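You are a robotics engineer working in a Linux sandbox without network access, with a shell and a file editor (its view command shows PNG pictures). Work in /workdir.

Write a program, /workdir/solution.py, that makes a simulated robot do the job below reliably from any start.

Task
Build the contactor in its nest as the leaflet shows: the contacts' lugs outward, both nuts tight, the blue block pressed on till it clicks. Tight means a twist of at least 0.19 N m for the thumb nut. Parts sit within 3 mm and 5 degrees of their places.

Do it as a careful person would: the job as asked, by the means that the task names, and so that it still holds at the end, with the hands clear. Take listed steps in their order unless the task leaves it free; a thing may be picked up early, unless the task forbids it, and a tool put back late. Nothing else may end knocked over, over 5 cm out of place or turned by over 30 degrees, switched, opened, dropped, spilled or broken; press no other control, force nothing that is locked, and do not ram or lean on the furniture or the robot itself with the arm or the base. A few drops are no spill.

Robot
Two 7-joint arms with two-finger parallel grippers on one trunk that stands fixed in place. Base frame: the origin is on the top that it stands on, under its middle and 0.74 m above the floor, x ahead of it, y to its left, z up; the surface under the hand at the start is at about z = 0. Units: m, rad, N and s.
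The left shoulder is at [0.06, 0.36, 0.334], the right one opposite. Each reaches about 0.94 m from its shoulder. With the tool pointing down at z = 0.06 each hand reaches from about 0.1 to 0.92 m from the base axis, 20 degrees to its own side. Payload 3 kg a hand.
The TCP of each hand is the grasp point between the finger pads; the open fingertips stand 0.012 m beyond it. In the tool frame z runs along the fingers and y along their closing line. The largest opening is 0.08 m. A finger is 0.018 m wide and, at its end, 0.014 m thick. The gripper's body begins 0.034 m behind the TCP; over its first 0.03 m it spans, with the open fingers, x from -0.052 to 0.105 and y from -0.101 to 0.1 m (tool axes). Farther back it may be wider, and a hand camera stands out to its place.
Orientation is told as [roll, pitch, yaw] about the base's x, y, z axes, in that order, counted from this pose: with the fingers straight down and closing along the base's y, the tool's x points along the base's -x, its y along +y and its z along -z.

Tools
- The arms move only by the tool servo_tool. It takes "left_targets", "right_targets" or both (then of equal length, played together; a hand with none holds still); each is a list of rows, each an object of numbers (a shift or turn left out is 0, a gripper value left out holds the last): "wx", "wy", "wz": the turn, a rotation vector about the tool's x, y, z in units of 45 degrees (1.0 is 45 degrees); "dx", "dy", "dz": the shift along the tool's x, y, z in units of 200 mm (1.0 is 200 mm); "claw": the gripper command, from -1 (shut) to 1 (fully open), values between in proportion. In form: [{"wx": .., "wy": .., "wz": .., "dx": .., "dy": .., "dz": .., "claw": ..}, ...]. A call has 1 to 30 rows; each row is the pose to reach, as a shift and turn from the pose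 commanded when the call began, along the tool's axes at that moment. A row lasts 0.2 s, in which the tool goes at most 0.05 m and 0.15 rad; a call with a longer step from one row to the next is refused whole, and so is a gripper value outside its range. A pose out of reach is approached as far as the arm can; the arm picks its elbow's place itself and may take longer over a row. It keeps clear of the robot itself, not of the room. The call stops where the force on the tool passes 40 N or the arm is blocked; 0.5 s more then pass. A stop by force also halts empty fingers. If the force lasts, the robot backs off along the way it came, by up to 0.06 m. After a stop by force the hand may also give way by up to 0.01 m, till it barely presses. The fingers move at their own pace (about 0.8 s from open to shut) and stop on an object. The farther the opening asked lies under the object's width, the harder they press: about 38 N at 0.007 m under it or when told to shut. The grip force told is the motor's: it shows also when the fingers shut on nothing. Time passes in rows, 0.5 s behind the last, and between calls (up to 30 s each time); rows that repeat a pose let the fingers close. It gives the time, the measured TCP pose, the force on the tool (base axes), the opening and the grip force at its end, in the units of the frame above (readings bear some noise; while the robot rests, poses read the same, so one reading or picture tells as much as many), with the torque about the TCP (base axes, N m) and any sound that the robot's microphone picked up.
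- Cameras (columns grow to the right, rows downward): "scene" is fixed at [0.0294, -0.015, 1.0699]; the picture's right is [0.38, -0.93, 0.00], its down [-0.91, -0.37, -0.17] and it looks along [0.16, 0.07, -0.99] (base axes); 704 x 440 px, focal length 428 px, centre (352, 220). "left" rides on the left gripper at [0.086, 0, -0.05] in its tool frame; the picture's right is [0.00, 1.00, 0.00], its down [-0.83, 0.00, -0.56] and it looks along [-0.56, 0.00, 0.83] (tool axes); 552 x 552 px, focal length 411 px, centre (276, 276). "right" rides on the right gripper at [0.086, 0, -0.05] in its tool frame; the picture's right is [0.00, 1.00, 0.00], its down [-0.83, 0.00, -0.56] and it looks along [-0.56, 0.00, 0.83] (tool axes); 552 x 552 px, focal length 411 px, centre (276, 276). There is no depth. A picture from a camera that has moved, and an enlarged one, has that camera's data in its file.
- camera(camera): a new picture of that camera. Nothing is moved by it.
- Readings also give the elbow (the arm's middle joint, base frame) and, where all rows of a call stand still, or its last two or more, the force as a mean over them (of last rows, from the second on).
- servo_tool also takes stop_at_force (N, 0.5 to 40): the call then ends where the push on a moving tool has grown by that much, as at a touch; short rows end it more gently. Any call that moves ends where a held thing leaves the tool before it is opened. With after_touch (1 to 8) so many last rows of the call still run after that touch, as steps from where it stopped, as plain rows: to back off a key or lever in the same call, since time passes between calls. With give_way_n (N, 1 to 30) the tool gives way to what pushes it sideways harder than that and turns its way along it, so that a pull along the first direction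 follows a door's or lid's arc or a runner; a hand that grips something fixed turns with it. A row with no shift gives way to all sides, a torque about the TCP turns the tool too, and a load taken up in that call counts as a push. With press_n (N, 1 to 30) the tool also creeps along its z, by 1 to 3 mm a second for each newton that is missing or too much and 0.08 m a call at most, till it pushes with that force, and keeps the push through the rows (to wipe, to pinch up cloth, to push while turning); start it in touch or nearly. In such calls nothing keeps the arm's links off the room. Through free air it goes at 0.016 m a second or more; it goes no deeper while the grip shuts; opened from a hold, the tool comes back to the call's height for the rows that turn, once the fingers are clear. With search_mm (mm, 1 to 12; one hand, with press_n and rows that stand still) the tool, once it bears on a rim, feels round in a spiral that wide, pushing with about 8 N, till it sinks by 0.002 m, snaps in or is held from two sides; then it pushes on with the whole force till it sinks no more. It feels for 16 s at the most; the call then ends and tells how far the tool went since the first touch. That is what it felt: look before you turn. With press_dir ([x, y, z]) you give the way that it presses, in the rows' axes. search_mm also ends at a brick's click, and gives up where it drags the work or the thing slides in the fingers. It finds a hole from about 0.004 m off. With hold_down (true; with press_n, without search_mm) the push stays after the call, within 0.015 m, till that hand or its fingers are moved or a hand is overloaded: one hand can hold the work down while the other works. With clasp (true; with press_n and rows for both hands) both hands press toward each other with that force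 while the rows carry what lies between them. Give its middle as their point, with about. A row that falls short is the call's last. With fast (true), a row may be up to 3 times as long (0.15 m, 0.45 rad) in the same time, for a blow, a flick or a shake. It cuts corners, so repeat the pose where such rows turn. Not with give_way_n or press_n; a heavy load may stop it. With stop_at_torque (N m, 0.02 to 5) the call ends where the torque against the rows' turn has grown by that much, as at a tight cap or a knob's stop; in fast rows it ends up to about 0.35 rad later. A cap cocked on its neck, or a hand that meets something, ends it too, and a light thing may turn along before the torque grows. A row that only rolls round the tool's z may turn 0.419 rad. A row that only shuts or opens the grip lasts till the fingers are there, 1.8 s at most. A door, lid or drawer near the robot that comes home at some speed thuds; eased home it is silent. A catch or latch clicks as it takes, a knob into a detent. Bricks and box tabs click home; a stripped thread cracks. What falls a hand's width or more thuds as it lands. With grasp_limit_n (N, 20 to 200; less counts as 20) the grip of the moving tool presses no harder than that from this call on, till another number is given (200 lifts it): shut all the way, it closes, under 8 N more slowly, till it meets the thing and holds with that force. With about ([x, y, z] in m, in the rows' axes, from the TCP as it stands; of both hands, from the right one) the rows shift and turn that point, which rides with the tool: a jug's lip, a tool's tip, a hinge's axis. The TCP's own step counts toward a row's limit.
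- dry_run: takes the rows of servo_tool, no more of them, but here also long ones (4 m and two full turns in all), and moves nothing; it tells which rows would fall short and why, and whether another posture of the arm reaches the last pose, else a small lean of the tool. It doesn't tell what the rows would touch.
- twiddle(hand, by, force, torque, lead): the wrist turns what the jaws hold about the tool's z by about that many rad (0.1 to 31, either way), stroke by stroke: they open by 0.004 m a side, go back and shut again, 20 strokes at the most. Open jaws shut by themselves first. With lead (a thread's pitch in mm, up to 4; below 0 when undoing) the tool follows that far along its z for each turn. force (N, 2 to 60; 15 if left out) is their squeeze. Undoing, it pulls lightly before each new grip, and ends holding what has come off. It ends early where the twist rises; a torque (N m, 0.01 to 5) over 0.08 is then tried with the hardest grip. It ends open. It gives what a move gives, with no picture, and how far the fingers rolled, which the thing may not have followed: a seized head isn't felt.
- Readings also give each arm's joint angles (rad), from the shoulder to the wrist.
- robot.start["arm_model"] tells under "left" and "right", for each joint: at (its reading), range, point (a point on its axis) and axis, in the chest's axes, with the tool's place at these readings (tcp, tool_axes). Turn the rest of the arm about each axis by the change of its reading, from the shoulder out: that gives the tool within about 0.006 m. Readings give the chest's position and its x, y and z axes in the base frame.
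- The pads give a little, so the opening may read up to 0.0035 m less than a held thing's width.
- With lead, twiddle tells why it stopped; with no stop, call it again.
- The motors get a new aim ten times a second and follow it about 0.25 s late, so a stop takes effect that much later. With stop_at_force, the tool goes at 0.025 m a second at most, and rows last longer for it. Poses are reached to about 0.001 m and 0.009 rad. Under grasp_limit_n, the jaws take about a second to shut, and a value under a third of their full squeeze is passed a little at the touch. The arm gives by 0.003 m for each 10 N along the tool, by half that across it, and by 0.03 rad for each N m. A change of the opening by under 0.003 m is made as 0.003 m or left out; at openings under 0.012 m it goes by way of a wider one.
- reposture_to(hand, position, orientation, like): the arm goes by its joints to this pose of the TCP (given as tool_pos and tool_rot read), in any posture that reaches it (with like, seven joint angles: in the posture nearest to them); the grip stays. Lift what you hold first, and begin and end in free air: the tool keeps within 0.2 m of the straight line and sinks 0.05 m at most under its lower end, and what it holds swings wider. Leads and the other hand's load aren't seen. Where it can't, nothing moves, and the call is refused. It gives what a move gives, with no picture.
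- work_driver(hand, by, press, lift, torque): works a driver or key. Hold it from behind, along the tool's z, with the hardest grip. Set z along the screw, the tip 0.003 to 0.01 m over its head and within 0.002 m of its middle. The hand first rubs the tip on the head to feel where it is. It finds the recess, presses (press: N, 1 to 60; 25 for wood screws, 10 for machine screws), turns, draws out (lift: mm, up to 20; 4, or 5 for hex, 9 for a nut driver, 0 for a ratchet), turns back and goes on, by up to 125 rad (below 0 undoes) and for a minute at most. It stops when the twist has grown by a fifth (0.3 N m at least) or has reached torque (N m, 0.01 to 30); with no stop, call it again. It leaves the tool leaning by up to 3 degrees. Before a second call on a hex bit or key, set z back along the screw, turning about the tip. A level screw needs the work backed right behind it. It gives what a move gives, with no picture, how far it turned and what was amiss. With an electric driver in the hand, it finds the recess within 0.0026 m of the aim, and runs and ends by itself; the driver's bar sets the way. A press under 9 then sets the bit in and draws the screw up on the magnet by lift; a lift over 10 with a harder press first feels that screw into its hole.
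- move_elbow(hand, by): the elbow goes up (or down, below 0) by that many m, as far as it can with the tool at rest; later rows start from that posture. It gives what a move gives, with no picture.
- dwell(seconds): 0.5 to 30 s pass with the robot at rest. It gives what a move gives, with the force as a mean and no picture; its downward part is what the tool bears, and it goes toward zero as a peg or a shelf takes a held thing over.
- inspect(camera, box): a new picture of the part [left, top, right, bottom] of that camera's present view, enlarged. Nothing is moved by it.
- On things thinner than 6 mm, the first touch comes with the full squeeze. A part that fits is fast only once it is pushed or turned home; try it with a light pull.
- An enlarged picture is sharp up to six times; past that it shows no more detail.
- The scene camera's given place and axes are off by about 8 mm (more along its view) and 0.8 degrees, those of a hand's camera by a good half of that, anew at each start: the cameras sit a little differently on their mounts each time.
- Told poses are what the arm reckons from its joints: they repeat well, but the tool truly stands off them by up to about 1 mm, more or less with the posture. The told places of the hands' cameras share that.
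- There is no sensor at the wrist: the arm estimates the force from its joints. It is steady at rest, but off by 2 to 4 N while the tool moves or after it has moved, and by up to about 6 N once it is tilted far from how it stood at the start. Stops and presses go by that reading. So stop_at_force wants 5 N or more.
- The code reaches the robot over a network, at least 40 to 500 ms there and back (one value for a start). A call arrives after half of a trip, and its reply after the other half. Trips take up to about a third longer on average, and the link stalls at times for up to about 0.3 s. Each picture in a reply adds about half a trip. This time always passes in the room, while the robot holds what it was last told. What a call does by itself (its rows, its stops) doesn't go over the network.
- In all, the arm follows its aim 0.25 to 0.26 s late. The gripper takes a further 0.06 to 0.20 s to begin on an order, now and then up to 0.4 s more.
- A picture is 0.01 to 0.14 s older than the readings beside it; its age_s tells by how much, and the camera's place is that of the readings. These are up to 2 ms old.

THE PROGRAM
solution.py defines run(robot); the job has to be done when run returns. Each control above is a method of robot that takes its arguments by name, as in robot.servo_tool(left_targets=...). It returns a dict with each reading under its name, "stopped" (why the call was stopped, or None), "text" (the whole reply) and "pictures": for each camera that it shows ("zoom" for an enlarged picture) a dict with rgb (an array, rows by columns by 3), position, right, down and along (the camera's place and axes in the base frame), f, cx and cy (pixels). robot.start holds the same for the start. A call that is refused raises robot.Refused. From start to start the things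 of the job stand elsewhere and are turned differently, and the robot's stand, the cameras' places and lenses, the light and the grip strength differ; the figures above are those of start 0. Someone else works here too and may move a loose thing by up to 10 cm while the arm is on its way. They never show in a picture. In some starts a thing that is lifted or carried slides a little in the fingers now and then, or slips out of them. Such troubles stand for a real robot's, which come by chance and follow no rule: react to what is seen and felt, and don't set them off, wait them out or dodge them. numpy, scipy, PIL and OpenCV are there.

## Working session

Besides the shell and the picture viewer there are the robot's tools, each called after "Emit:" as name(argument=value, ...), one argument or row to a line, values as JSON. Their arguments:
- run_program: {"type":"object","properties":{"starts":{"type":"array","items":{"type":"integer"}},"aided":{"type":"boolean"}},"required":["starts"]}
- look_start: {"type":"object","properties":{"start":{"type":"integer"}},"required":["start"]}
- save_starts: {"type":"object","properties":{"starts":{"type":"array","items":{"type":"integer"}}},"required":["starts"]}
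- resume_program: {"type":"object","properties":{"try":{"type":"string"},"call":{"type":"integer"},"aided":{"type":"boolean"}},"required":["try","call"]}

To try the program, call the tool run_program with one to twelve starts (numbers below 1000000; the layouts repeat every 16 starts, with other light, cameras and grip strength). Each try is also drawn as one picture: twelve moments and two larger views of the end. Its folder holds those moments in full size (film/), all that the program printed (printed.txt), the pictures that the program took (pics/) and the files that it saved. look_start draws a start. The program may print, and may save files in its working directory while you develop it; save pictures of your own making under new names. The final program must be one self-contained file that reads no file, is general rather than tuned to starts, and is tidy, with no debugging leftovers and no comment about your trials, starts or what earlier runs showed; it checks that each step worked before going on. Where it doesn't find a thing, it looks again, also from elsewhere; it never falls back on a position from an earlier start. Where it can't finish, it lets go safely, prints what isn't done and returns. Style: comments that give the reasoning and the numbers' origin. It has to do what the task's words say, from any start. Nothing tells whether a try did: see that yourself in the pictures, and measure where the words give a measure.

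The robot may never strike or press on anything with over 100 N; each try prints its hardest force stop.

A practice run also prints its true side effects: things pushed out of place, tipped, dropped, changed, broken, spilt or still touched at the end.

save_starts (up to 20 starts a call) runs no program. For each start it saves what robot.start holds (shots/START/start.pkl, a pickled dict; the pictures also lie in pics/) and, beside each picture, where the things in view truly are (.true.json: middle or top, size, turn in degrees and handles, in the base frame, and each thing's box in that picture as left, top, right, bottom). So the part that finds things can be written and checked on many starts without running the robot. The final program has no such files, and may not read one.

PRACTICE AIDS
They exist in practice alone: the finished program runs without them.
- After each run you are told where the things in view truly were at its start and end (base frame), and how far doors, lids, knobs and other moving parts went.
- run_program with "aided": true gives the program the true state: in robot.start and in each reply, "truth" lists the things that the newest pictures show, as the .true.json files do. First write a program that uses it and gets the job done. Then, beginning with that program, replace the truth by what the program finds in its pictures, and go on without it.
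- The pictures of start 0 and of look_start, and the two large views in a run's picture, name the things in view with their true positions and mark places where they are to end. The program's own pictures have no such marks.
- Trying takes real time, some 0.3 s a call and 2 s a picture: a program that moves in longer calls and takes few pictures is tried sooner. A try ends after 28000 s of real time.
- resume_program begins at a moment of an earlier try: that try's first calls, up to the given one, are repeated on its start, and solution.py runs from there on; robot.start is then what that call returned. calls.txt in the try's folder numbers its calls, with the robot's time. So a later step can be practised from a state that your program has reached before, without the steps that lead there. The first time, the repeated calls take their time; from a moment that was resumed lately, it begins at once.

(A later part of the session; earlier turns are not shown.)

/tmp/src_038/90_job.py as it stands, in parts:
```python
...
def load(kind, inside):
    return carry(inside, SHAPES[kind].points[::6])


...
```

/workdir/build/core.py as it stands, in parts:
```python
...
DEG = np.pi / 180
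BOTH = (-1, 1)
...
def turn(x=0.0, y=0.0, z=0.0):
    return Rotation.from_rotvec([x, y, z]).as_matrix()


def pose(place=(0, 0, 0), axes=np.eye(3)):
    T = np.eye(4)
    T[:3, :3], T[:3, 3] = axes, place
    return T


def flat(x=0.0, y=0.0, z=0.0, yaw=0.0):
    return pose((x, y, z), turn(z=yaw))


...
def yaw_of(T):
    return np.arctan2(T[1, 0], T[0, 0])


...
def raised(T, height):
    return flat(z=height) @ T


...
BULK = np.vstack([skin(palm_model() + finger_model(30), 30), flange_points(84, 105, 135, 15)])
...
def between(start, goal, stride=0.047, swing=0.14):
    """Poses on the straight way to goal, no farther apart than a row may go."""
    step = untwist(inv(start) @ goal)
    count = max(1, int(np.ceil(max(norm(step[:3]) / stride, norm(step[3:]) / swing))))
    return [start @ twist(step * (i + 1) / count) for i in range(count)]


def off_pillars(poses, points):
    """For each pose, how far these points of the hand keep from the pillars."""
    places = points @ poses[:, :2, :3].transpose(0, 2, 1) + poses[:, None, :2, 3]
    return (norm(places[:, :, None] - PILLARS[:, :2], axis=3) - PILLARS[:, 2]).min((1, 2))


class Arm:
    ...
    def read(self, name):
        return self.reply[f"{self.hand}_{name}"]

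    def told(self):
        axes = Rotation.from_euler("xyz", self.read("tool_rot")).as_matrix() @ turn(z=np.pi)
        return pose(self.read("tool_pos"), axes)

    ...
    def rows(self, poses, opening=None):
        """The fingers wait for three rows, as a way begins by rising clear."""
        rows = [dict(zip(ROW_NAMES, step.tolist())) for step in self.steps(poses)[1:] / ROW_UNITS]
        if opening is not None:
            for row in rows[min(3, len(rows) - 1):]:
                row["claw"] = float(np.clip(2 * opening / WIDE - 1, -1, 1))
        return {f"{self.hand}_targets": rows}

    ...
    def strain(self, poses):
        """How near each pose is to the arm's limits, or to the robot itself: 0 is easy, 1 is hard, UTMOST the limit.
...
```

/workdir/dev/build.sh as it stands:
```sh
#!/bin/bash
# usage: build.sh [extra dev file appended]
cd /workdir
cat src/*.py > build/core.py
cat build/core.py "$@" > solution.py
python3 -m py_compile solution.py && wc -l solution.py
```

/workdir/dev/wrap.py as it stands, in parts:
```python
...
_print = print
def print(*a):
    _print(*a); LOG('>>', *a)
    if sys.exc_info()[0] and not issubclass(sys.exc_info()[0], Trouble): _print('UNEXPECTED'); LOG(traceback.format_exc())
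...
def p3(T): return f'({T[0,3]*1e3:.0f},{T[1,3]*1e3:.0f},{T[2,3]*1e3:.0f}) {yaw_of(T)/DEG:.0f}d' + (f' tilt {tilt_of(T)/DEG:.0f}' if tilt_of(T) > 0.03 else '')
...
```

Emit:
run_program(
  starts=[104,105,106,107,108,109,110,111,117],
)

```text
start 104: the program ran to its end; ended at 1305 s after 759 calls; force stops 0; side effects: none; picture: runs/047_start104/film.png
truly, at the start (base frame, m): magnet coil middle [0.24, 0.226, 0.014], turned 10.0 degrees; return spring middle [0.206, -0.013, 0.007], turned -52.0 degrees; contact carrier middle [0.181, 0.353, 0.02], turned 121.0 degrees; contact bridge middle [0.147, -0.234, 0.006], turned 26.0 degrees; contact bridge middle [0.074, -0.091, 0.006], turned -77.0 degrees; contact bridge middle [0.442, 0.017, 0.006], turned 85.0 degrees; terminal rail middle [0.382, 0.329, 0.011], turned 171.0 degrees; fixed contact middle [0.438, 0.1, 0.01], turned -179.0 degrees; fixed contact middle [0.198, -0.098, 0.01], turned -150.0 degrees; fixed contact middle [0.194, 0.149, 0.01], turned 19.0 degrees; terminal rail middle [0.442, 0.454, 0.011], turned 69.0 degrees; fixed contact middle [0.418, -0.105, 0.01], turned 13.0 degrees; fixed contact middle [0.493, -0.179, 0.01], turned -48.0 degrees; fixed contact middle [0.31, -0.126, 0.01], turned 110.0 degrees; arc chute middle [0.403, 0.228, 0.02], turned 156.0 degrees; thumb nut middle [0.385, -0.358, 0.007], turned -79.0 degrees
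truly, at the end (base frame, m): terminal rail middle [0.27, 0.049, 0.077], turned 90.0 degrees; fixed contact middle [0.33, 0.02, 0.085], turned 90.0 degrees; fixed contact middle [0.269, 0.079, 0.086], turned -90.0 degrees; fixed contact middle [0.269, 0.049, 0.086], turned -91.0 degrees; terminal rail middle [0.329, 0.05, 0.077], turned 90.0 degrees; fixed contact middle [0.269, 0.02, 0.086], turned -91.0 degrees; fixed contact middle [0.33, 0.049, 0.085], turned 89.0 degrees; fixed contact middle [0.33, 0.079, 0.085], turned 89.0 degrees; arc chute middle [0.299, 0.049, 0.095], turned 90.0 degrees; thumb nut middle [0.3, 0.108, 0.115], turned -135.0 degrees; thumb nut middle [0.3, -0.008, 0.115], turned -173.0 degrees; auxiliary block middle [0.299, 0.049, 0.121], turned 90.0 degrees
Setback: the right arm stopped on its way: stopped in row 4 (right hand): the held thing left the tool; the commanded pose is now the measured one
Setback: the spring has turned in the fingers
The contactor is built.

start 105: the program ran to its end; ended at 1214 s after 646 calls; force stops 1, the hardest at 40 N; side effects: none; picture: runs/047_start105/film.png
truly, at the start (base frame, m): magnet coil middle [0.457, -0.114, 0.014], turned -99.0 degrees; return spring middle [0.362, -0.184, 0.007], turned 97.0 degrees; contact carrier middle [0.259, 0.202, 0.02], turned -38.0 degrees; contact bridge middle [0.34, 0.06, 0.006], turned -120.0 degrees; contact bridge middle [0.305, -0.23, 0.006], turned -115.0 degrees; contact bridge middle [0.211, -0.243, 0.006], turned 21.0 degrees; terminal rail middle [0.138, 0.201, 0.011], turned 87.0 degrees; fixed contact middle [0.127, -0.032, 0.01], turned 90.0 degrees; fixed contact middle [0.172, 0.051, 0.01], turned 178.0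 degrees; fixed contact middle [0.19, -0.439, 0.01], turned 163.0 degrees; terminal rail middle [0.335, 0.329, 0.011], turned 19.0 degrees; fixed contact middle [0.356, -0.297, 0.01], turned -168.0 degrees; fixed contact middle [0.173, -0.113, 0.01], turned 16.0 degrees; fixed contact middle [0.416, 0.001, 0.01], turned -81.0 degrees; arc chute middle [0.421, 0.186, 0.02], turned -13.0 degrees; thumb nut middle [0.13, -0.144, 0.007], turned 175.0 degrees
truly, at the end (base frame, m): magnet coil middle [0.301, -0.05, 0.026], turned -180.0 degrees; return spring middle [0.3, -0.049, 0.047], turned 68.0 degrees; contact bridge middle [0.3, -0.08, 0.089], turned -90.0 degrees; terminal rail middle [0.271, -0.05, 0.077], turned 90.0 degrees; fixed contact middle [0.332, -0.049, 0.085], turned 90.0 degrees; fixed contact middle [0.332, -0.079, 0.085], turned 90.0 degrees; fixed contact middle [0.332, -0.019, 0.085], turned 90.0 degrees; terminal rail middle [0.331, -0.049, 0.077], turned 90.0 degrees; fixed contact middle [0.27, -0.08, 0.086], turned -90.0 degrees; fixed contact middle [0.27, -0.019, 0.086], turned -90.0 degrees; fixed contact middle [0.27, -0.049, 0.086], turned -89.0 degrees; arc chute middle [0.301, -0.05, 0.095], turned -90.0 degrees; thumb nut middle [0.301, 0.008, 0.115], turned 131.0 degrees; thumb nut middle [0.301, -0.108, 0.115], turned 41.0 degrees; auxiliary block middle [0.301, -0.05, 0.121], turned -90.0 degrees
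The contactor is built.

start 106: the program ran to its end; ended at 1325 s after 717 calls; force stops 0; side effects: none; picture: runs/047_start106/film.png
truly, at the start (base frame, m): magnet coil middle [0.418, 0.032, 0.014], turned -177.0 degrees; return spring middle [0.28, 0.155, 0.007], turned 118.0 degrees; contact carrier middle [0.277, 0.074, 0.02], turned -168.0 degrees; contact bridge middle [0.439, -0.238, 0.006], turned 51.0 degrees; contact bridge middle [0.429, -0.122, 0.006], turned 136.0 degrees; contact bridge middle [0.279, -0.232, 0.006], turned -65.0 degrees; terminal rail middle [0.227, 0.29, 0.011], turned -63.0 degrees; fixed contact middle [0.128, -0.19, 0.01], turned 134.0 degrees; fixed contact middle [0.212, -0.176, 0.01], turned 23.0 degrees; fixed contact middle [0.397, -0.409, 0.01], turned -54.0 degrees; terminal rail middle [0.432, 0.158, 0.011], turned -75.0 degrees; fixed contact middle [0.337, -0.235, 0.01], turned -27.0 degrees; fixed contact middle [0.445, -0.022, 0.01], turned -91.0 degrees; fixed contact middle [0.376, -0.158, 0.01], turned 171.0 degrees; arc chute middle [0.144, 0.16, 0.02], turned 166.0 degrees; thumb nut middle [0.302, -0.379, 0.007], turned 162.0 degrees
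truly, at the end (base frame, m): contact bridge middle [0.3, -0.05, 0.089], turned 90.0 degrees; contact bridge middle [0.301, -0.08, 0.089], turned -90.0 degrees; contact bridge middle [0.3, -0.02, 0.089], turned -90.0 degrees; terminal rail middle [0.27, -0.051, 0.077], turned -90.0 degrees; fixed contact middle [0.33, -0.019, 0.085], turned 91.0 degrees; fixed contact middle [0.331, -0.079, 0.085], turned 91.0 degrees; fixed contact middle [0.269, -0.021, 0.086], turned -89.0 degrees; terminal rail middle [0.33, -0.05, 0.077], turned -90.0 degrees; fixed contact middle [0.269, -0.081, 0.086], turned -90.0 degrees; fixed contact middle [0.269, -0.051, 0.086], turned -90.0 degrees; fixed contact middle [0.33, -0.049, 0.085], turned 91.0 degrees; arc chute middle [0.3, -0.05, 0.095], turned 90.0 degrees; thumb nut middle [0.3, -0.108, 0.115], turned 115.0 degrees; thumb nut middle [0.3, 0.008, 0.115], turned -117.0 degrees; auxiliary block middle [0.3, -0.05, 0.121], turned -90.0 degrees
Setback: the left arm stopped on its way: stopped in row 4 (left hand): the held thing left the tool; the commanded pose is now the measured one
The contactor is built.

start 107: the program ran to its end; ended at 1420 s after 681 calls; force stops 0; side effects: none; picture: runs/047_start107/film.png
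truly, at the start (base frame, m): magnet coil middle [0.476, 0.292, 0.014], turned 36.0 degrees; return spring middle [0.397, -0.068, 0.007], turned -177.0 degrees; contact carrier middle [0.391, 0.334, 0.02], turned 71.0 degrees; contact bridge middle [0.213, -0.179, 0.006], turned -129.0 degrees; contact bridge middle [0.207, -0.283, 0.006], turned 57.0 degrees; contact bridge middle [0.298, -0.263, 0.006], turned -151.0 degrees; terminal rail middle [0.267, 0.204, 0.011], turned 67.0 degrees; fixed contact middle [0.399, -0.379, 0.01], turned 137.0 degrees; fixed contact middle [0.438, -0.278, 0.01], turned 97.0 degrees; fixed contact middle [0.113, 0.035, 0.01], turned -104.0 degrees; terminal rail middle [0.076, 0.225, 0.011], turned 6.0 degrees; fixed contact middle [0.125, -0.042, 0.01], turned 26.0 degrees; fixed contact middle [0.274, -0.192, 0.01], turned -162.0 degrees; fixed contact middle [0.17, -0.031, 0.01], turned -176.0 degrees; arc chute middle [0.39, 0.109, 0.02], turned -123.0 degrees; thumb nut middle [0.256, -0.448, 0.007], turned 113.0 degrees
truly, at the end (base frame, m): contact bridge middle [0.249, -0.029, 0.089], turned -90.0 degrees; contact bridge middle [0.249, 0.001, 0.089], turned 90.0 degrees; contact bridge middle [0.25, 0.031, 0.089], turned -90.0 degrees; terminal rail middle [0.28, 0.0, 0.077], turned 90.0 degrees; fixed contact middle [0.28, 0.0, 0.086], turned 90.0 degrees; fixed contact middle [0.281, 0.03, 0.086], turned 90.0 degrees; fixed contact middle [0.281, -0.03, 0.086], turned 90.0 degrees; terminal rail middle [0.22, 0.001, 0.077], turned 90.0 degrees; fixed contact middle [0.219, 0.001, 0.085], turned -91.0 degrees; fixed contact middle [0.219, 0.031, 0.085], turned -90.0 degrees; fixed contact middle [0.22, -0.029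, 0.085], turned -90.0 degrees; arc chute middle [0.25, 0.001, 0.095], turned -90.0 degrees; thumb nut middle [0.25, 0.058, 0.115], turned 37.0 degrees; thumb nut middle [0.25, -0.058, 0.115], turned 25.0 degrees; auxiliary block middle [0.25, 0.001, 0.121], turned 90.0 degrees
The contactor is built.

start 108: the program ran to its end; ended at 1375 s after 824 calls; force stops 0; side effects: none; picture: runs/047_start108/film.png
truly, at the start (base frame, m): magnet coil middle [0.227, 0.343, 0.014], turned -10.0 degrees; return spring middle [0.387, 0.367, 0.007], turned 37.0 degrees; contact carrier middle [0.26, 0.523, 0.02], turned -18.0 degrees; contact bridge middle [0.213, 0.064, 0.006], turned 38.0 degrees; contact bridge middle [0.374, 0.295, 0.006], turned -130.0 degrees; contact bridge middle [0.01, -0.087, 0.006], turned 167.0 degrees; terminal rail middle [0.282, 0.376, 0.011], turned -89.0 degrees; fixed contact middle [0.46, 0.02, 0.01], turned -51.0 degrees; fixed contact middle [0.177, 0.175, 0.01], turned -124.0 degrees; fixed contact middle [0.318, -0.104, 0.01], turned 69.0 degrees; terminal rail middle [0.382, 0.508, 0.011], turned 120.0 degrees; fixed contact middle [0.354, -0.16, 0.01], turned -83.0 degrees; fixed contact middle [0.138, -0.114, 0.01], turned -101.0 degrees; fixed contact middle [0.414, -0.077, 0.01], turned 153.0 degrees; arc chute middle [0.461, 0.278, 0.02], turned 92.0 degrees; thumb nut middle [0.116, -0.009, 0.007], turned -88.0 degrees
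truly, at the end (base frame, m): terminal rail middle [0.27, 0.15, 0.077], turned -90.0 degrees; fixed contact middle [0.331, 0.12, 0.085], turned 90.0 degrees; fixed contact middle [0.269, 0.15, 0.086], turned -90.0 degrees; fixed contact middle [0.331, 0.18, 0.085], turned 89.0 degrees; fixed contact middle [0.331, 0.149, 0.085], turned 89.0 degrees; arc chute middle [0.3, 0.15, 0.095], turned 90.0 degrees; thumb nut middle [0.198, -0.018, 0.007], turned 133.0 degrees; thumb nut middle [0.3, 0.092, 0.115], turned -139.0 degrees; auxiliary block middle [0.362, -0.018, 0.013], turned -84.0 degrees; magnet frame middle [0.3, 0.15, 0.063], turned -90.0 degrees; leaflet middle [0.615, 0.121, 0.133], turned -88.0 degrees
Setback: no clear way with the bridge
Setback: the right arm stopped on its way: stopped in row 4 (right hand): the held thing left the tool; the commanded pose is now the measured one
Setback: the left arm fell short of its aim
Setback: the left arm fell short of its aim
Setback: the left arm fell short of its aim
Setback: the left arm fell short of its aim
Setback: the left arm fell short of its aim
Setback: the left arm fell short of its aim
Setback: the left arm fell short of its aim
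Setback: the left arm fell short of its aim
Not finished: no further nut could be built in.  Not built in: 1 x nut, 1 x block.

start 109: the program ran to its end; ended at 1277 s after 674 calls; force stops 0; side effects: none; picture: runs/047_start109/film.png
truly, at the start (base frame, m): magnet coil middle [0.253, 0.105, 0.014], turned 87.0 degrees; return spring middle [0.358, -0.196, 0.007], turned -79.0 degrees; contact carrier middle [0.097, 0.189, 0.02], turned 87.0 degrees; contact bridge middle [0.289, -0.269, 0.006], turned 112.0 degrees; contact bridge middle [0.113, -0.151, 0.006], turned -147.0 degrees; contact bridge middle [0.45, -0.435, 0.006], turned 23.0 degrees; terminal rail middle [0.435, 0.297, 0.011], turned -36.0 degrees; fixed contact middle [0.111, -0.051, 0.01], turned -71.0 degrees; fixed contact middle [0.128, 0.038, 0.01], turned 18.0 degrees; fixed contact middle [0.42, -0.14, 0.01], turned -36.0 degrees; terminal rail middle [0.205, -0.013, 0.011], turned -87.0 degrees; fixed contact middle [0.421, 0.007, 0.01], turned -106.0 degrees; fixed contact middle [0.16, -0.246, 0.01], turned 93.0 degrees; fixed contact middle [0.235, -0.433, 0.01], turned 18.0 degrees; arc chute middle [0.352, 0.151, 0.02], turned -58.0 degrees; thumb nut middle [0.22, -0.18, 0.007], turned -162.0 degrees
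truly, at the end (base frame, m): return spring middle [0.3, -0.049, 0.047], turned -91.0 degrees; contact carrier middle [0.3, -0.049, 0.074], turned 90.0 degrees; contact bridge middle [0.3, -0.049, 0.089], turned 90.0 degrees; contact bridge middle [0.3, -0.079, 0.089], turned -90.0 degrees; contact bridge middle [0.3, -0.019, 0.089], turned 90.0 degrees; terminal rail middle [0.27, -0.05, 0.077], turned -90.0 degrees; fixed contact middle [0.33, -0.079, 0.085], turned 90.0 degrees; fixed contact middle [0.269, -0.08, 0.086], turned -90.0 degrees; fixed contact middle [0.269, -0.05, 0.086], turned -90.0 degrees; terminal rail middle [0.33, -0.049, 0.077], turned 90.0 degrees; fixed contact middle [0.269, -0.02, 0.086], turned -90.0 degrees; fixed contact middle [0.331, -0.019, 0.085], turned 90.0 degrees; fixed contact middle [0.331, -0.049, 0.085], turned 91.0 degrees; arc chute middle [0.3, -0.05, 0.095], turned -90.0 degrees; thumb nut middle [0.3, -0.108, 0.115], turned 155.0 degrees; thumb nut middle [0.3, 0.008, 0.115], turned 150.0 degrees
The contactor is built.

start 110: the program ran to its end; ended at 1293 s after 723 calls; force stops 0; side effects: none; picture: runs/047_start110/film.png
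truly, at the start (base frame, m): magnet coil middle [0.117, 0.179, 0.014], turned 12.0 degrees; return spring middle [0.192, 0.367, 0.007], turned 1.0 degrees; contact carrier middle [0.273, 0.288, 0.02], turned 66.0 degrees; contact bridge middle [0.116, 0.012, 0.006], turned -19.0 degrees; contact bridge middle [0.2, 0.211, 0.006], turned 30.0 degrees; contact bridge middle [0.385, -0.058, 0.006], turned 20.0 degrees; terminal rail middle [0.276, 0.483, 0.011], turned 34.0 degrees; fixed contact middle [0.315, -0.12, 0.01], turned -117.0 degrees; fixed contact middle [0.404, 0.137, 0.01], turned 59.0 degrees; fixed contact middle [0.271, -0.258, 0.01], turned 0.0 degrees; terminal rail middle [0.326, 0.375, 0.011], turned 4.0 degrees; fixed contact middle [0.368, 0.251, 0.01], turned -82.0 degrees; fixed contact middle [0.385, -0.133, 0.01], turned 40.0 degrees; fixed contact middle [0.356, -0.281, 0.01], turned 66.0 degrees; arc chute middle [0.45, 0.263, 0.02], turned -95.0 degrees; thumb nut middle [0.37, -0.223, 0.007], turned -166.0 degrees
truly, at the end (base frame, m): contact bridge middle [0.3, 0.071, 0.089], turned 90.0 degrees; contact bridge middle [0.299, 0.131, 0.089], turned 90.0 degrees; contact bridge middle [0.3, 0.101, 0.089], turned 90.0 degrees; terminal rail middle [0.33, 0.1, 0.077], turned 90.0 degrees; fixed contact middle [0.268, 0.071, 0.085], turned -89.0 degrees; fixed contact middle [0.33, 0.1, 0.086], turned 90.0 degrees; fixed contact middle [0.268, 0.131, 0.085], turned -90.0 degrees; terminal rail middle [0.27, 0.101, 0.077], turned 90.0 degrees; fixed contact middle [0.269, 0.101, 0.085], turned -90.0 degrees; fixed contact middle [0.33, 0.07, 0.086], turned 89.0 degrees; fixed contact middle [0.331, 0.13, 0.086], turned 89.0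 degrees; arc chute middle [0.299, 0.101, 0.095], turned -90.0 degrees; thumb nut middle [0.3, 0.042, 0.115], turned 121.0 degrees; thumb nut middle [0.3, 0.158, 0.115], turned -165.0 degrees; auxiliary block middle [0.299, 0.101, 0.121], turned -90.0 degrees
The contactor is built.

start 111: the program ran to its end; ended at 1162 s after 632 calls; force stops 0; side effects: none; picture: runs/047_start111/film.png
truly, at the start (base frame, m): magnet coil middle [0.359, 0.232, 0.014], turned 73.0 degrees; return spring middle [0.506, 0.366, 0.007], turned -43.0 degrees; contact carrier middle [0.288, 0.372, 0.02], turned 83.0 degrees; contact bridge middle [0.391, 0.01, 0.006], turned -124.0 degrees; contact bridge middle [0.37, -0.076, 0.006], turned -172.0 degrees; contact bridge middle [0.114, 0.047, 0.006], turned 44.0 degrees; terminal rail middle [0.275, 0.529, 0.011], turned 146.0 degrees; fixed contact middle [0.273, -0.306, 0.01], turned 25.0 degrees; fixed contact middle [0.447, -0.078, 0.01], turned -99.0 degrees; fixed contact middle [0.201, 0.078, 0.01], turned -113.0 degrees; terminal rail middle [0.166, 0.243, 0.011], turned -74.0 degrees; fixed contact middle [0.503, -0.257, 0.01], turned -95.0 degrees; fixed contact middle [0.182, -0.149, 0.01], turned 104.0 degrees; fixed contact middle [0.438, -0.23, 0.01], turned 73.0 degrees; arc chute middle [0.45, 0.207, 0.02], turned -70.0 degrees; thumb nut middle [0.253, -0.233, 0.007], turned 53.0 degrees
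truly, at the end (base frame, m): terminal rail middle [0.33, 0.1, 0.077], turned 90.0 degrees; fixed contact middle [0.332, 0.13, 0.086], turned 90.0 degrees; fixed contact middle [0.27, 0.131, 0.085], turned -89.0 degrees; fixed contact middle [0.27, 0.1, 0.085], turned -90.0 degrees; terminal rail middle [0.27, 0.1, 0.077], turned -90.0 degrees; fixed contact middle [0.27, 0.07, 0.085], turned -90.0 degrees; fixed contact middle [0.331, 0.1, 0.086], turned 90.0 degrees; fixed contact middle [0.331, 0.07, 0.086], turned 89.0 degrees; arc chute middle [0.301, 0.1, 0.095], turned -90.0 degrees; thumb nut middle [0.3, 0.042, 0.115], turned 8.0 degrees; thumb nut middle [0.301, 0.158, 0.115], turned 60.0 degrees; auxiliary block middle [0.301, 0.1, 0.121], turned 90.0 degrees
The contactor is built.

start 117: the program ran to its end; ended at 1636 s after 899 calls; force stops 0; side effects: none; picture: runs/047_start117/film.png
truly, at the start (base frame, m): magnet coil middle [0.279, 0.227, 0.014], turned -14.0 degrees; return spring middle [0.106, -0.236, 0.007], turned -95.0 degrees; contact carrier middle [0.11, 0.067, 0.02], turned -51.0 degrees; contact bridge middle [0.228, -0.349, 0.006], turned -150.0 degrees; contact bridge middle [0.3, -0.472, 0.006], turned 73.0 degrees; contact bridge middle [0.403, -0.252, 0.006], turned -21.0 degrees; terminal rail middle [0.173, -0.035, 0.011], turned 153.0 degrees; fixed contact middle [0.396, -0.467, 0.01], turned -98.0 degrees; fixed contact middle [0.42, -0.531, 0.01], turned -161.0 degrees; fixed contact middle [0.353, -0.135, 0.01], turned -39.0 degrees; terminal rail middle [0.29, 0.11, 0.011], turned 82.0 degrees; fixed contact middle [0.161, -0.159, 0.01], turned -177.0 degrees; fixed contact middle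 [0.372, -0.59, 0.01], turned -96.0 degrees; fixed contact middle [0.243, -0.66, 0.01], turned 42.0 degrees; arc chute middle [0.353, -0.072, 0.02], turned -180.0 degrees; thumb nut middle [0.23, -0.509, 0.007], turned 107.0 degrees
truly, at the end (base frame, m): contact bridge middle [0.25, -0.171, 0.089], turned -90.0 degrees; terminal rail middle [0.22, -0.2, 0.077], turned 90.0 degrees; fixed contact middle [0.22, -0.201, 0.086], turned -90.0 degrees; fixed contact middle [0.281, -0.23, 0.085], turned 90.0 degrees; fixed contact middle [0.219, -0.17, 0.086], turned -91.0 degrees; terminal rail middle [0.28, -0.2, 0.077], turned 90.0 degrees; fixed contact middle [0.28, -0.171, 0.085], turned 90.0 degrees; fixed contact middle [0.281, -0.2, 0.085], turned 91.0 degrees; fixed contact middle [0.219, -0.23, 0.086], turned -90.0 degrees; arc chute middle [0.249, -0.201, 0.095], turned -90.0 degrees; thumb nut middle [0.25, -0.258, 0.115], turned 82.0 degrees; thumb nut middle [0.25, -0.142, 0.115], turned -153.0 degrees; auxiliary block middle [0.25, -0.201, 0.121], turned -90.0 degrees
Setback: the left arm stopped on its way: stopped in row 12 (left hand): the arm was blocked (arm near the robot's body); the commanded pose is now the measured one
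The contactor is built.
```

View /workdir/runs/047_start108/film.png

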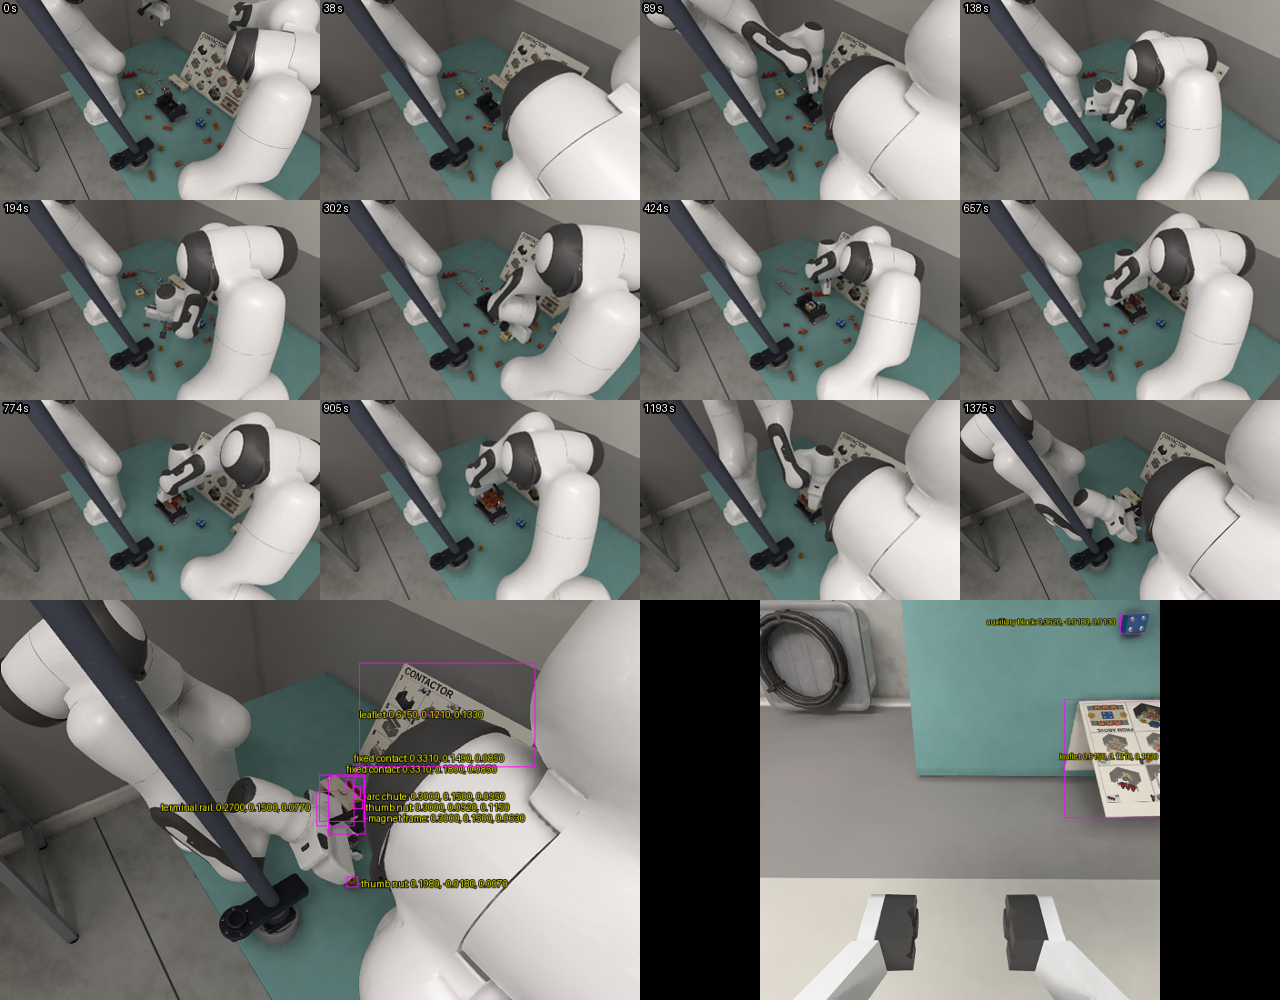

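```bash
cd /workdir; ls runs/047_start108; tail -130 runs/047_start108/calls.txt | tr '\n' ';'; echo; python3 - <<'E'
import glob,os,json,numpy as np
run='runs/047_start108'
calls=[l.split() for l in open(run+'/calls.txt')]
c=[(x[0],x[1],x[3]) for x in calls if len(x)>3 and x[3] in('camera','inspect')]
p=sorted((os.path.basename(f) for f in glob.glob(run+'/pics/*.png')),key=lambda f:int(f.split('_')[0]))
p=[x for x in p if not x.startswith('000')]
for a,b in list(zip(c,p))[-45:]:
    j=json.load(open(f'{run}/pics/{b[:-4]}.json')); print(a,b,np.round(j['position'],3),np.round(j['along'],2))
E
```

```text
calls.txt
film
film.png
pics
printed.txt
solution.py
695 1027.4 s servo_tool;696 1029.2 s servo_tool;697 1030.4 s servo_tool;698 1030.8 s dry_run;699 1032.6 s servo_tool;700 1033.0 s camera;701 1034.0 s dry_run;702 1034.3 s dry_run;703 1037.2 s servo_tool;704 1037.5 s camera;705 1038.5 s dry_run;706 1039.8 s servo_tool;707 1041.5 s servo_tool;708 1043.0 s servo_tool;709 1043.4 s camera;710 1044.1 s dry_run;711 1045.7 s servo_tool;712 1046.1 s dry_run;713 1050.7 s servo_tool;714 1052.6 s servo_tool;715 1053.0 s camera;716 1055.0 s servo_tool;717 1055.3 s camera;718 1057.2 s servo_tool;719 1057.6 s camera;720 1060.5 s servo_tool;721 1061.0 s camera;722 1120.5 s twiddle;723 1120.8 s camera;724 1122.9 s servo_tool;725 1193.0 s twiddle;726 1193.3 s camera;727 1195.3 s servo_tool;728 1241.3 s twiddle;729 1241.7 s camera;730 1243.8 s servo_tool;731 1260.3 s twiddle;732 1260.6 s camera;733 1262.7 s servo_tool;734 1275.7 s twiddle;735 1277.0 s servo_tool;736 1278.7 s servo_tool;737 1279.1 s camera;738 1280.3 s dry_run;739 1281.0 s dry_run;740 1281.3 s dry_run;741 1281.7 s dry_run;742 1285.5 s servo_tool;743 1285.9 s camera;744 1286.8 s dry_run;745 1288.1 s servo_tool;746 1289.8 s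 servo_tool;747 1291.0 s servo_tool;748 1291.3 s camera;749 1292.0 s dry_run;750 1293.6 s servo_tool;751 1294.0 s dry_run;752 1300.8 s servo_tool;753 1301.1 s camera;754 1303.3 s servo_tool;755 1305.2 s servo_tool;756 1306.5 s servo_tool;757 1306.8 s dry_run;758 1308.5 s servo_tool;759 1308.9 s camera;760 1309.7 s dry_run;761 1310.0 s dry_run;762 1317.2 s dry_run;763 1317.6 s dry_run;764 1324.3 s servo_tool;765 1324.7 s camera;766 1326.3 s servo_tool;767 1328.4 s servo_tool;768 1329.7 s servo_tool;769 1330.1 s camera;770 1332.1 s servo_tool;771 1332.5 s dry_run;772 1339.2 s servo_tool;773 1339.6 s camera;774 1341.9 s servo_tool;775 1343.8 s servo_tool;776 1345.6 s servo_tool;777 1345.9 s dry_run;778 1347.6 s servo_tool;779 1348.0 s camera;780 1349.0 s dry_run;781 1349.3 s dry_run;782 1349.7 s dry_run;783 1350.0 s dry_run;784 1351.8 s servo_tool;785 1352.6 s dry_run;786 1353.0 s dry_run;787 1353.3 s dry_run;788 1353.6 s dry_run;789 1354.6 s servo_tool;790 1355.4 s dry_run;791 1355.7 s dry_run;792 1356.0 s dry_run;793 1356.4 s dry_run;794 1357.4 s servo_tool;795 1358.2 s dry_run;796 1358.6 s dry_run;797 1358.9 s dry_run;798 1359.3 s dry_run;799 1360.4 s servo_tool;800 1361.2 s dry_run;801 1361.5 s dry_run;802 1361.8 s dry_run;803 1362.2 s dry_run;804 1363.3 s servo_tool;805 1364.1 s dry_run;806 1364.4 s dry_run;807 1364.8 s dry_run;808 1365.1 s dry_run;809 1366.2 s servo_tool;810 1367.0 s dry_run;811 1367.3 s dry_run;812 1367.7 s dry_run;813 1368.1 s dry_run;814 1369.2 s servo_tool;815 1369.9 s dry_run;816 1370.3 s dry_run;817 1370.7 s dry_run;818 1371.1 s dry_run;819 1372.1 s servo_tool;820 1372.5 s dry_run;821 1372.9 s dry_run;822 1373.2 s dry_run;823 1373.6 s dry_run;824 1374.7 s servo_tool;
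('580', '892.8', 'camera') 633_right.png [ 0.286 -0.062  0.067] [-0.57  0.   -0.82]
('584', '900.4', 'camera') 637_right.png [0.3   0.091 0.177] [-0.    0.56 -0.83]
('586', '902.8', 'camera') 639_right.png [0.299 0.094 0.169] [ 0.    0.56 -0.83]
('588', '904.9', 'camera') 641_right.png [0.298 0.093 0.163] [ 0.    0.57 -0.82]
('590', '907.6', 'camera') 644_right.png [0.299 0.094 0.157] [ 0.    0.57 -0.82]
('592', '910.0', 'camera') 646_right.png [0.299 0.094 0.152] [ 0.    0.57 -0.82]
('595', '913.8', 'camera') 649_right.png [0.298 0.094 0.192] [ 0.    0.57 -0.82]
('600', '921.6', 'camera') 654_right.png [ 0.478 -0.287  0.119] [ 0.    0.56 -0.83]
('602', '923.5', 'camera') 656_right.png [ 0.478 -0.284  0.107] [ 0.01  0.56 -0.83]
('606', '929.6', 'camera') 660_right.png [ 0.478 -0.284  0.084] [ 0.01  0.56 -0.83]
('611', '938.5', 'camera') 665_right.png [0.301 0.063 0.219] [-0.    0.56 -0.83]
('613', '940.6', 'camera') 667_right.png [0.299 0.063 0.211] [ 0.01  0.56 -0.83]
('615', '942.6', 'camera') 669_right.png [0.298 0.063 0.206] [ 0.    0.56 -0.83]
('617', '944.5', 'camera') 671_right.png [0.299 0.064 0.206] [ 0.01  0.56 -0.83]
('619', '946.5', 'camera') 673_right.png [0.3   0.063 0.206] [ 0.    0.56 -0.83]
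('622', '951.9', 'camera') 676_right.png [0.299 0.064 0.192] [ 0.01  0.56 -0.83]
('624', '959.6', 'camera') 679_right.png [0.3   0.064 0.16 ] [ 0.    0.56 -0.83]
('627', '964.0', 'camera') 682_right.png [0.3   0.064 0.235] [ 0.    0.56 -0.83]
('631', '969.6', 'camera') 686_right.png [ 0.179 -0.063  0.117] [-0.43  0.36 -0.83]
('636', '974.8', 'camera') 691_right.png [ 0.181 -0.066  0.069] [-0.43  0.37 -0.82]
('642', '980.4', 'camera') 697_right.png [ 0.181 -0.066  0.12 ] [-0.43  0.37 -0.82]
('681', '1011.8', 'camera') 737_left.png [ 0.268 -0.222  0.095] [-0.58 -0.49 -0.65]
('684', '1014.4', 'camera') 740_left.png [ 0.272 -0.217  0.058] [-0.58 -0.49 -0.65]
('689', '1019.9', 'camera') 745_left.png [ 0.272 -0.218  0.047] [-0.58 -0.48 -0.65]
('694', '1025.2', 'camera') 750_left.png [ 0.336 -0.259  0.071] [-0.58 -0.49 -0.65]
('700', '1033.0', 'camera') 756_left.png [ 0.335 -0.258  0.086] [-0.58 -0.49 -0.65]
('704', '1037.5', 'camera') 760_left.png [ 0.327 -0.267  0.115] [-0.43 -0.36 -0.83]
('709', '1043.4', 'camera') 765_left.png [ 0.325 -0.265  0.069] [-0.43 -0.36 -0.83]
('715', '1053.0', 'camera') 771_left.png [0.373 0.131 0.204] [-0.48 -0.28 -0.83]
('717', '1055.3', 'camera') 773_left.png [0.374 0.133 0.196] [-0.48 -0.28 -0.83]
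('719', '1057.6', 'camera') 775_left.png [0.376 0.134 0.191] [-0.49 -0.28 -0.82]
('721', '1061.0', 'camera') 777_left.png [0.375 0.133 0.181] [-0.49 -0.29 -0.83]
('723', '1120.8', 'camera') 780_left.png [0.356 0.025 0.18 ] [-0.36  0.42 -0.83]
('726', '1193.3', 'camera') 784_left.png [0.344 0.015 0.178] [-0.28  0.49 -0.83]
('729', '1241.7', 'camera') 787_left.png [0.306 0.175 0.177] [-0.04 -0.56 -0.83]
('732', '1260.6', 'camera') 791_left.png [0.386 0.098 0.176] [-0.57 -0.06 -0.82]
('737', '1279.1', 'camera') 796_left.png [0.386 0.093 0.216] [-0.57 -0.02 -0.82]
('743', '1285.9', 'camera') 802_left.png [ 0.187 -0.092  0.066] [-0.78  0.45 -0.44]
('748', '1291.3', 'camera') 807_left.png [ 0.186 -0.091  0.017] [-0.78  0.45 -0.43]
('753', '1301.1', 'camera') 812_left.png [ 0.186 -0.046  0.142] [ 0.24 -0.13 -0.96]
('759', '1308.9', 'camera') 818_left.png [ 0.188 -0.044  0.157] [ 0.23 -0.12 -0.97]
('765', '1324.7', 'camera') 824_left.png [ 0.267 -0.099  0.066] [-0.76  0.48 -0.43]
('769', '1330.1', 'camera') 829_left.png [ 0.267 -0.098  0.018] [-0.76  0.49 -0.43]
('773', '1339.6', 'camera') 833_left.png [ 0.21  -0.028  0.14 ] [ 0.24 -0.14 -0.96]
('779', '1348.0', 'camera') 839_left.png [ 0.211 -0.028  0.154] [ 0.24 -0.12 -0.96]
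```

```bash
cd /workdir; cat dev/opt_res.py; cat > dev/opt_stuck.py <<'E'

def run(robot):
    st = robot.start
    full = pickle.load(open('/workdir/shots/0/start.pkl', 'rb'))
    class R:
        Refused = robot.Refused
        start = {**full, **st}
        def __getattr__(s, k): return getattr(robot, k)
    a = Arm(R(), 'left')
    _print(st['text'][:1500])
    _print(p3(a.aim), a.read('joint angles'), a.read('elbow'), 'strain', a.strain([a.aim]), 'pillars', off_pillars(a.aim[None], BULK))
    def dry(name, poses):
        r = robot.dry_run(**a.rows(poses)); _print(name, '|', [v for k, v in r.items() if 'fall short' in k or 'posture' in k])
    dry('up', between(a.aim, raised(a.aim, 0.3), 0.02))
    for d in ((1, 0), (-1, 0), (0, 1), (0, -1)):
        dry(str(d), between(a.aim, flat(d[0] * 0.1, d[1] * 0.1, 0.03) @ a.aim, 0.02))
    dry('upright', between(a.aim, flat(*a.aim[:3, 3], yaw_of(a.aim)), 0.02))
    dry('back', between(a.aim, a.aim @ flat(z=0.15), 0.02))
    for s in BOTH: dry('spin %d' % s, between(a.aim, pose(a.aim[:3, 3], turn(z=s) @ a.aim[:3, :3]), 0.02))
E
dev/build.sh dev/wrap.py dev/opt_stuck.py
```

```text
DEV['resume']='/workdir/runs/044_start92/state/330.pkl'
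DEV['stop']=lambda j: len(j.placed)>5
_mg=Job.measure_grip; _moved=[]
def _mg2(j, plan):
    if plan.drop is None: _moved.append(1)
    elif not _moved: raise Trouble('test: not seen')
    return _mg(j, plan)
Job.measure_grip=_mg2
2566 solution.py
```

Emit:
resume_program(
  try="047_start108",
  call=779,
)

```text
start 108: the program ran to its end; ended at 1352 s after 9 calls; force stops 0; side effects: none; picture: runs/048_start108/film.png
truly, at the start (base frame, m): magnet coil middle [0.227, 0.343, 0.014], turned -10.0 degrees; return spring middle [0.387, 0.367, 0.007], turned 37.0 degrees; contact carrier middle [0.26, 0.523, 0.02], turned -18.0 degrees; contact bridge middle [0.213, 0.064, 0.006], turned 38.0 degrees; contact bridge middle [0.374, 0.295, 0.006], turned -130.0 degrees; contact bridge middle [0.01, -0.087, 0.006], turned 167.0 degrees; terminal rail middle [0.282, 0.376, 0.011], turned -89.0 degrees; fixed contact middle [0.46, 0.02, 0.01], turned -51.0 degrees; fixed contact middle [0.177, 0.175, 0.01], turned -124.0 degrees; fixed contact middle [0.318, -0.104, 0.01], turned 69.0 degrees; terminal rail middle [0.382, 0.508, 0.011], turned 120.0 degrees; fixed contact middle [0.354, -0.16, 0.01], turned -83.0 degrees; fixed contact middle [0.138, -0.114, 0.01], turned -101.0 degrees; fixed contact middle [0.414, -0.077, 0.01], turned 153.0 degrees; arc chute middle [0.461, 0.278, 0.02], turned 92.0 degrees; thumb nut middle [0.116, -0.009, 0.007], turned -88.0 degrees
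truly, at the end (base frame, m): magnet coil middle [0.3, 0.15, 0.026], turned 0.0 degrees; terminal rail middle [0.27, 0.15, 0.077], turned -90.0 degrees; fixed contact middle [0.269, 0.12, 0.086], turned -91.0 degrees; fixed contact middle [0.269, 0.18, 0.086], turned -90.0 degrees; fixed contact middle [0.269, 0.15, 0.086], turned -90.0 degrees; fixed contact middle [0.331, 0.18, 0.085], turned 89.0 degrees; fixed contact middle [0.331, 0.149, 0.085], turned 89.0 degrees; arc chute middle [0.3, 0.15, 0.095], turned 90.0 degrees; thumb nut middle [0.198, -0.018, 0.007], turned 133.0 degrees; thumb nut middle [0.3, 0.092, 0.115], turned -139.0 degrees; auxiliary block middle [0.362, -0.018, 0.013], turned -84.0 degrees; magnet frame middle [0.3, 0.15, 0.063], turned -90.0 degrees; leaflet middle [0.615, 0.121, 0.133], turned -88.0 degrees
taken
(195,-16,56) -31d tilt 50 [2.817, 1.141, -1.051, 2.868, -0.099, -0.475, -1.429] [-0.2061, 0.195, 0.4279] strain [0.755227] pillars [0.05242561]
up | ["row 5, 6, 7, 8, 9, 10, 11, 12, 13, 14, 15 (row 5: the arm would meet the robot's body; short by 0.008 m and 0.0 rad; another posture of the arm reaches the last pose)"]
(1, 0) | ['row 3, 4, 5, 6 (row 3: joint 6 at its end (1 is at the shoulder); short by 0.006 m and 0.0 rad; another posture of the arm reaches the last pose)']
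(-1, 0) | ["row 3, 4, 5, 6 (row 3: the arm would meet the robot's body; short by 0.004 m and 0.0 rad; no clear posture reaches the last pose from here; it does with the tool turned by [0.262, 0.454, 0.0] rad about the base axes)"]
(0, 1) | ["row 4, 5, 6 (row 4: the arm would meet the robot's body; short by 0.015 m and 0.0 rad; another posture of the arm reaches the last pose)"]
(0, -1) | ["row 5, 6 (row 5: the arm would meet the robot's body; short by 0.017 m and 0.0 rad; another posture of the arm reaches the last pose)"]
upright | []
back | ["row 4, 5, 6, 7, 8 (row 4: the arm would meet the robot's body; short by 0.006 m and 0.0 rad; no clear posture reaches the last pose from here; it does with the tool turned by [-0.017, 0.436, -0.279] rad about the base axes)"]
spin -1 | ['row 1, 2, 3, 4, 5, 6, 7, 8 (row 1: joint 6 at its end (1 is at the shoulder); short by 0.0 m and 0.052 rad; another posture of the arm reaches the last pose)']
spin 1 | ["row 2, 3, 4, 5, 6, 7, 8 (row 2: the arm would meet the robot's body; short by 0.0 m and 0.052 rad; another posture of the arm reaches the last pose)"]
```

```bash
cd /workdir; python3 - <<'E'
s=open('dev/opt_stuck.py').read()
s=s[:s.index("    dry('up'")]+'''    _print(full['arm_model']['left'])
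    for share in (0, 0.5):
        for dz in (0.0, 0.02):
            T = flat(*a.aim[:2, 3], a.aim[2, 3] + dz, yaw_of(a.aim)) @ pose(axes=turn(y=-50 * DEG * share))
            dry(f'share {share} dz {dz}', [T, raised(T, 0.34)])
            dry(f'share {share} dz {dz} fine', [*between(a.aim, T), *between(T, raised(T, 0.34))])
    r = robot.move_elbow(hand='left', by=0.2); _print(r['text'][:600]); a.reply = r; a.aim = a.told()
    dry('up', between(a.aim, raised(a.aim, 0.3), 0.02))
'''
open('dev/opt_stuck.py','w').write(s)
E
dev/build.sh dev/wrap.py dev/opt_stuck.py
```

```text
2568 solution.py
```

Emit:
resume_program(
  try="047_start108",
  call=779,
)

```text
start 108: the program ran to its end; ended at 1353 s after 10 calls; force stops 0; side effects: none; picture: runs/049_start108/film.png
truly, at the start (base frame, m): magnet coil middle [0.227, 0.343, 0.014], turned -10.0 degrees; return spring middle [0.387, 0.367, 0.007], turned 37.0 degrees; contact carrier middle [0.26, 0.523, 0.02], turned -18.0 degrees; contact bridge middle [0.213, 0.064, 0.006], turned 38.0 degrees; contact bridge middle [0.374, 0.295, 0.006], turned -130.0 degrees; contact bridge middle [0.01, -0.087, 0.006], turned 167.0 degrees; terminal rail middle [0.282, 0.376, 0.011], turned -89.0 degrees; fixed contact middle [0.46, 0.02, 0.01], turned -51.0 degrees; fixed contact middle [0.177, 0.175, 0.01], turned -124.0 degrees; fixed contact middle [0.318, -0.104, 0.01], turned 69.0 degrees; terminal rail middle [0.382, 0.508, 0.011], turned 120.0 degrees; fixed contact middle [0.354, -0.16, 0.01], turned -83.0 degrees; fixed contact middle [0.138, -0.114, 0.01], turned -101.0 degrees; fixed contact middle [0.414, -0.077, 0.01], turned 153.0 degrees; arc chute middle [0.461, 0.278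, 0.02], turned 92.0 degrees; thumb nut middle [0.116, -0.009, 0.007], turned -88.0 degrees
truly, at the end (base frame, m): magnet coil middle [0.3, 0.15, 0.026], turned 0.0 degrees; terminal rail middle [0.27, 0.15, 0.077], turned -90.0 degrees; fixed contact middle [0.269, 0.12, 0.086], turned -91.0 degrees; fixed contact middle [0.269, 0.18, 0.086], turned -90.0 degrees; fixed contact middle [0.269, 0.15, 0.086], turned -90.0 degrees; fixed contact middle [0.331, 0.18, 0.085], turned 89.0 degrees; fixed contact middle [0.331, 0.149, 0.085], turned 89.0 degrees; arc chute middle [0.3, 0.15, 0.095], turned 90.0 degrees; thumb nut middle [0.198, -0.018, 0.007], turned 133.0 degrees; thumb nut middle [0.3, 0.092, 0.115], turned -139.0 degrees; auxiliary block middle [0.362, -0.018, 0.013], turned -84.0 degrees; magnet frame middle [0.3, 0.15, 0.063], turned -90.0 degrees; leaflet middle [0.615, 0.121, 0.133], turned -88.0 degrees
taken
(196,-16,56) -31d tilt 50 [2.817, 1.141, -1.051, 2.868, -0.099, -0.475, -1.429] [-0.2058, 0.1948, 0.428] strain [0.7547489] pillars [0.05247257]
{'at': [0.0178, -0.09844, -0.01972, 2.11482, -0.00244, 1.12504, -0.00087], 'range': [[-2.86234, 2.86234], [-1.72788, 1.72788], [-2.86234, 2.86234], [0.10472, 3.03687], [-2.86234, 2.86234], [-0.57596, 3.12414], [-3.64774, 2.07694]], 'point': [[0.06, 0.36, 0.0], [0.06, 0.36, 0.0], [0.0289, 0.3606, 0.3145], [0.111, 0.3607, 0.3226], [0.4931, 0.3612, 0.2315], [0.4931, 0.3612, 0.2315], [0.5811, 0.3613, 0.1246]], 'axis': [[0.0, 0.0, -1.0], [0.0178, 0.9998, 0.0], [0.0983, -0.0018, -0.9952], [-0.0018, 1.0, -0.0019], [-0.9023, -0.0008, 0.431], [-0.0007, 1.0, 0.0002], [-0.0001, -0.0002, 1.0]], 'slides': [False, False, False, False, False, False, False], 'tcp': [0.5811, 0.3613, 0.0246], 'tool_axes': [[-1.0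, 0.0001, -0.0001], [0.0001, 1.0, 0.0002], [0.0001, 0.0002, -1.0]]}
share 0 dz 0.0 | []
share 0 dz 0.0 fine | []
share 0 dz 0.02 | []
share 0 dz 0.02 fine | []
share 0.5 dz 0.0 | ['row 2 (row 2: joint 1 at its end (1 is at the shoulder); short by 0.267 m and 0.0 rad; another posture of the arm reaches the last pose)']
share 0.5 dz 0.0 fine | ['row 6, 7, 8, 9, 10, 11, 12 (row 6: joint 1 at its end (1 is at the shoulder); short by 0.013 m and 0.0 rad; another posture of the arm reaches the last pose)']
share 0.5 dz 0.02 | ['row 2 (row 2: joint 1 at its end (1 is at the shoulder); short by 0.29 m and 0.0 rad; another posture of the arm reaches the last pose)']
share 0.5 dz 0.02 fine | ['row 6, 7, 8, 9, 10, 11, 12 (row 6: joint 1 at its end (1 is at the shoulder); short by 0.032 m and 0.0 rad; another posture of the arm reaches the last pose)']
time: 1353.0
left_tool_pos: [0.1948, -0.0167, 0.0565]
left_tool_rot: [-0.014, 0.865, 2.608]
left_wrist_force: [0.3, 0.2, -2.7]
left_ft_torque: [-0.28, -0.31, 0.05]
left_opening: 0.03
left_grasp_force: 0.0
left_joint angles: [2.543, 0.894, -0.7, 2.808, 0.684, -0.555, -2.215]
left_elbow: [-0.1459, 0.1551, 0.4831]
left hand out of reach, approached as far as the arm can: row 1
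right_tool_pos: [0.3999, -0.38, 0.6799]
right_tool_rot: [-0.002, -0.004, 0.0]
right_wrist_force: [1.1, 0.2, 0.1]
right_ft_torque: [-0.1, 0.35, 0.02]
right_opening: 0.03
right_grasp_force: 0.1
right_joint angles: [-0.028, -0
up | ["row 5, 6, 7, 8, 9, 10, 11, 12, 13, 14, 15 (row 5: the arm would meet the robot's body; short by 0.008 m and 0.0 rad; another posture of the arm reaches the last pose)"]
```

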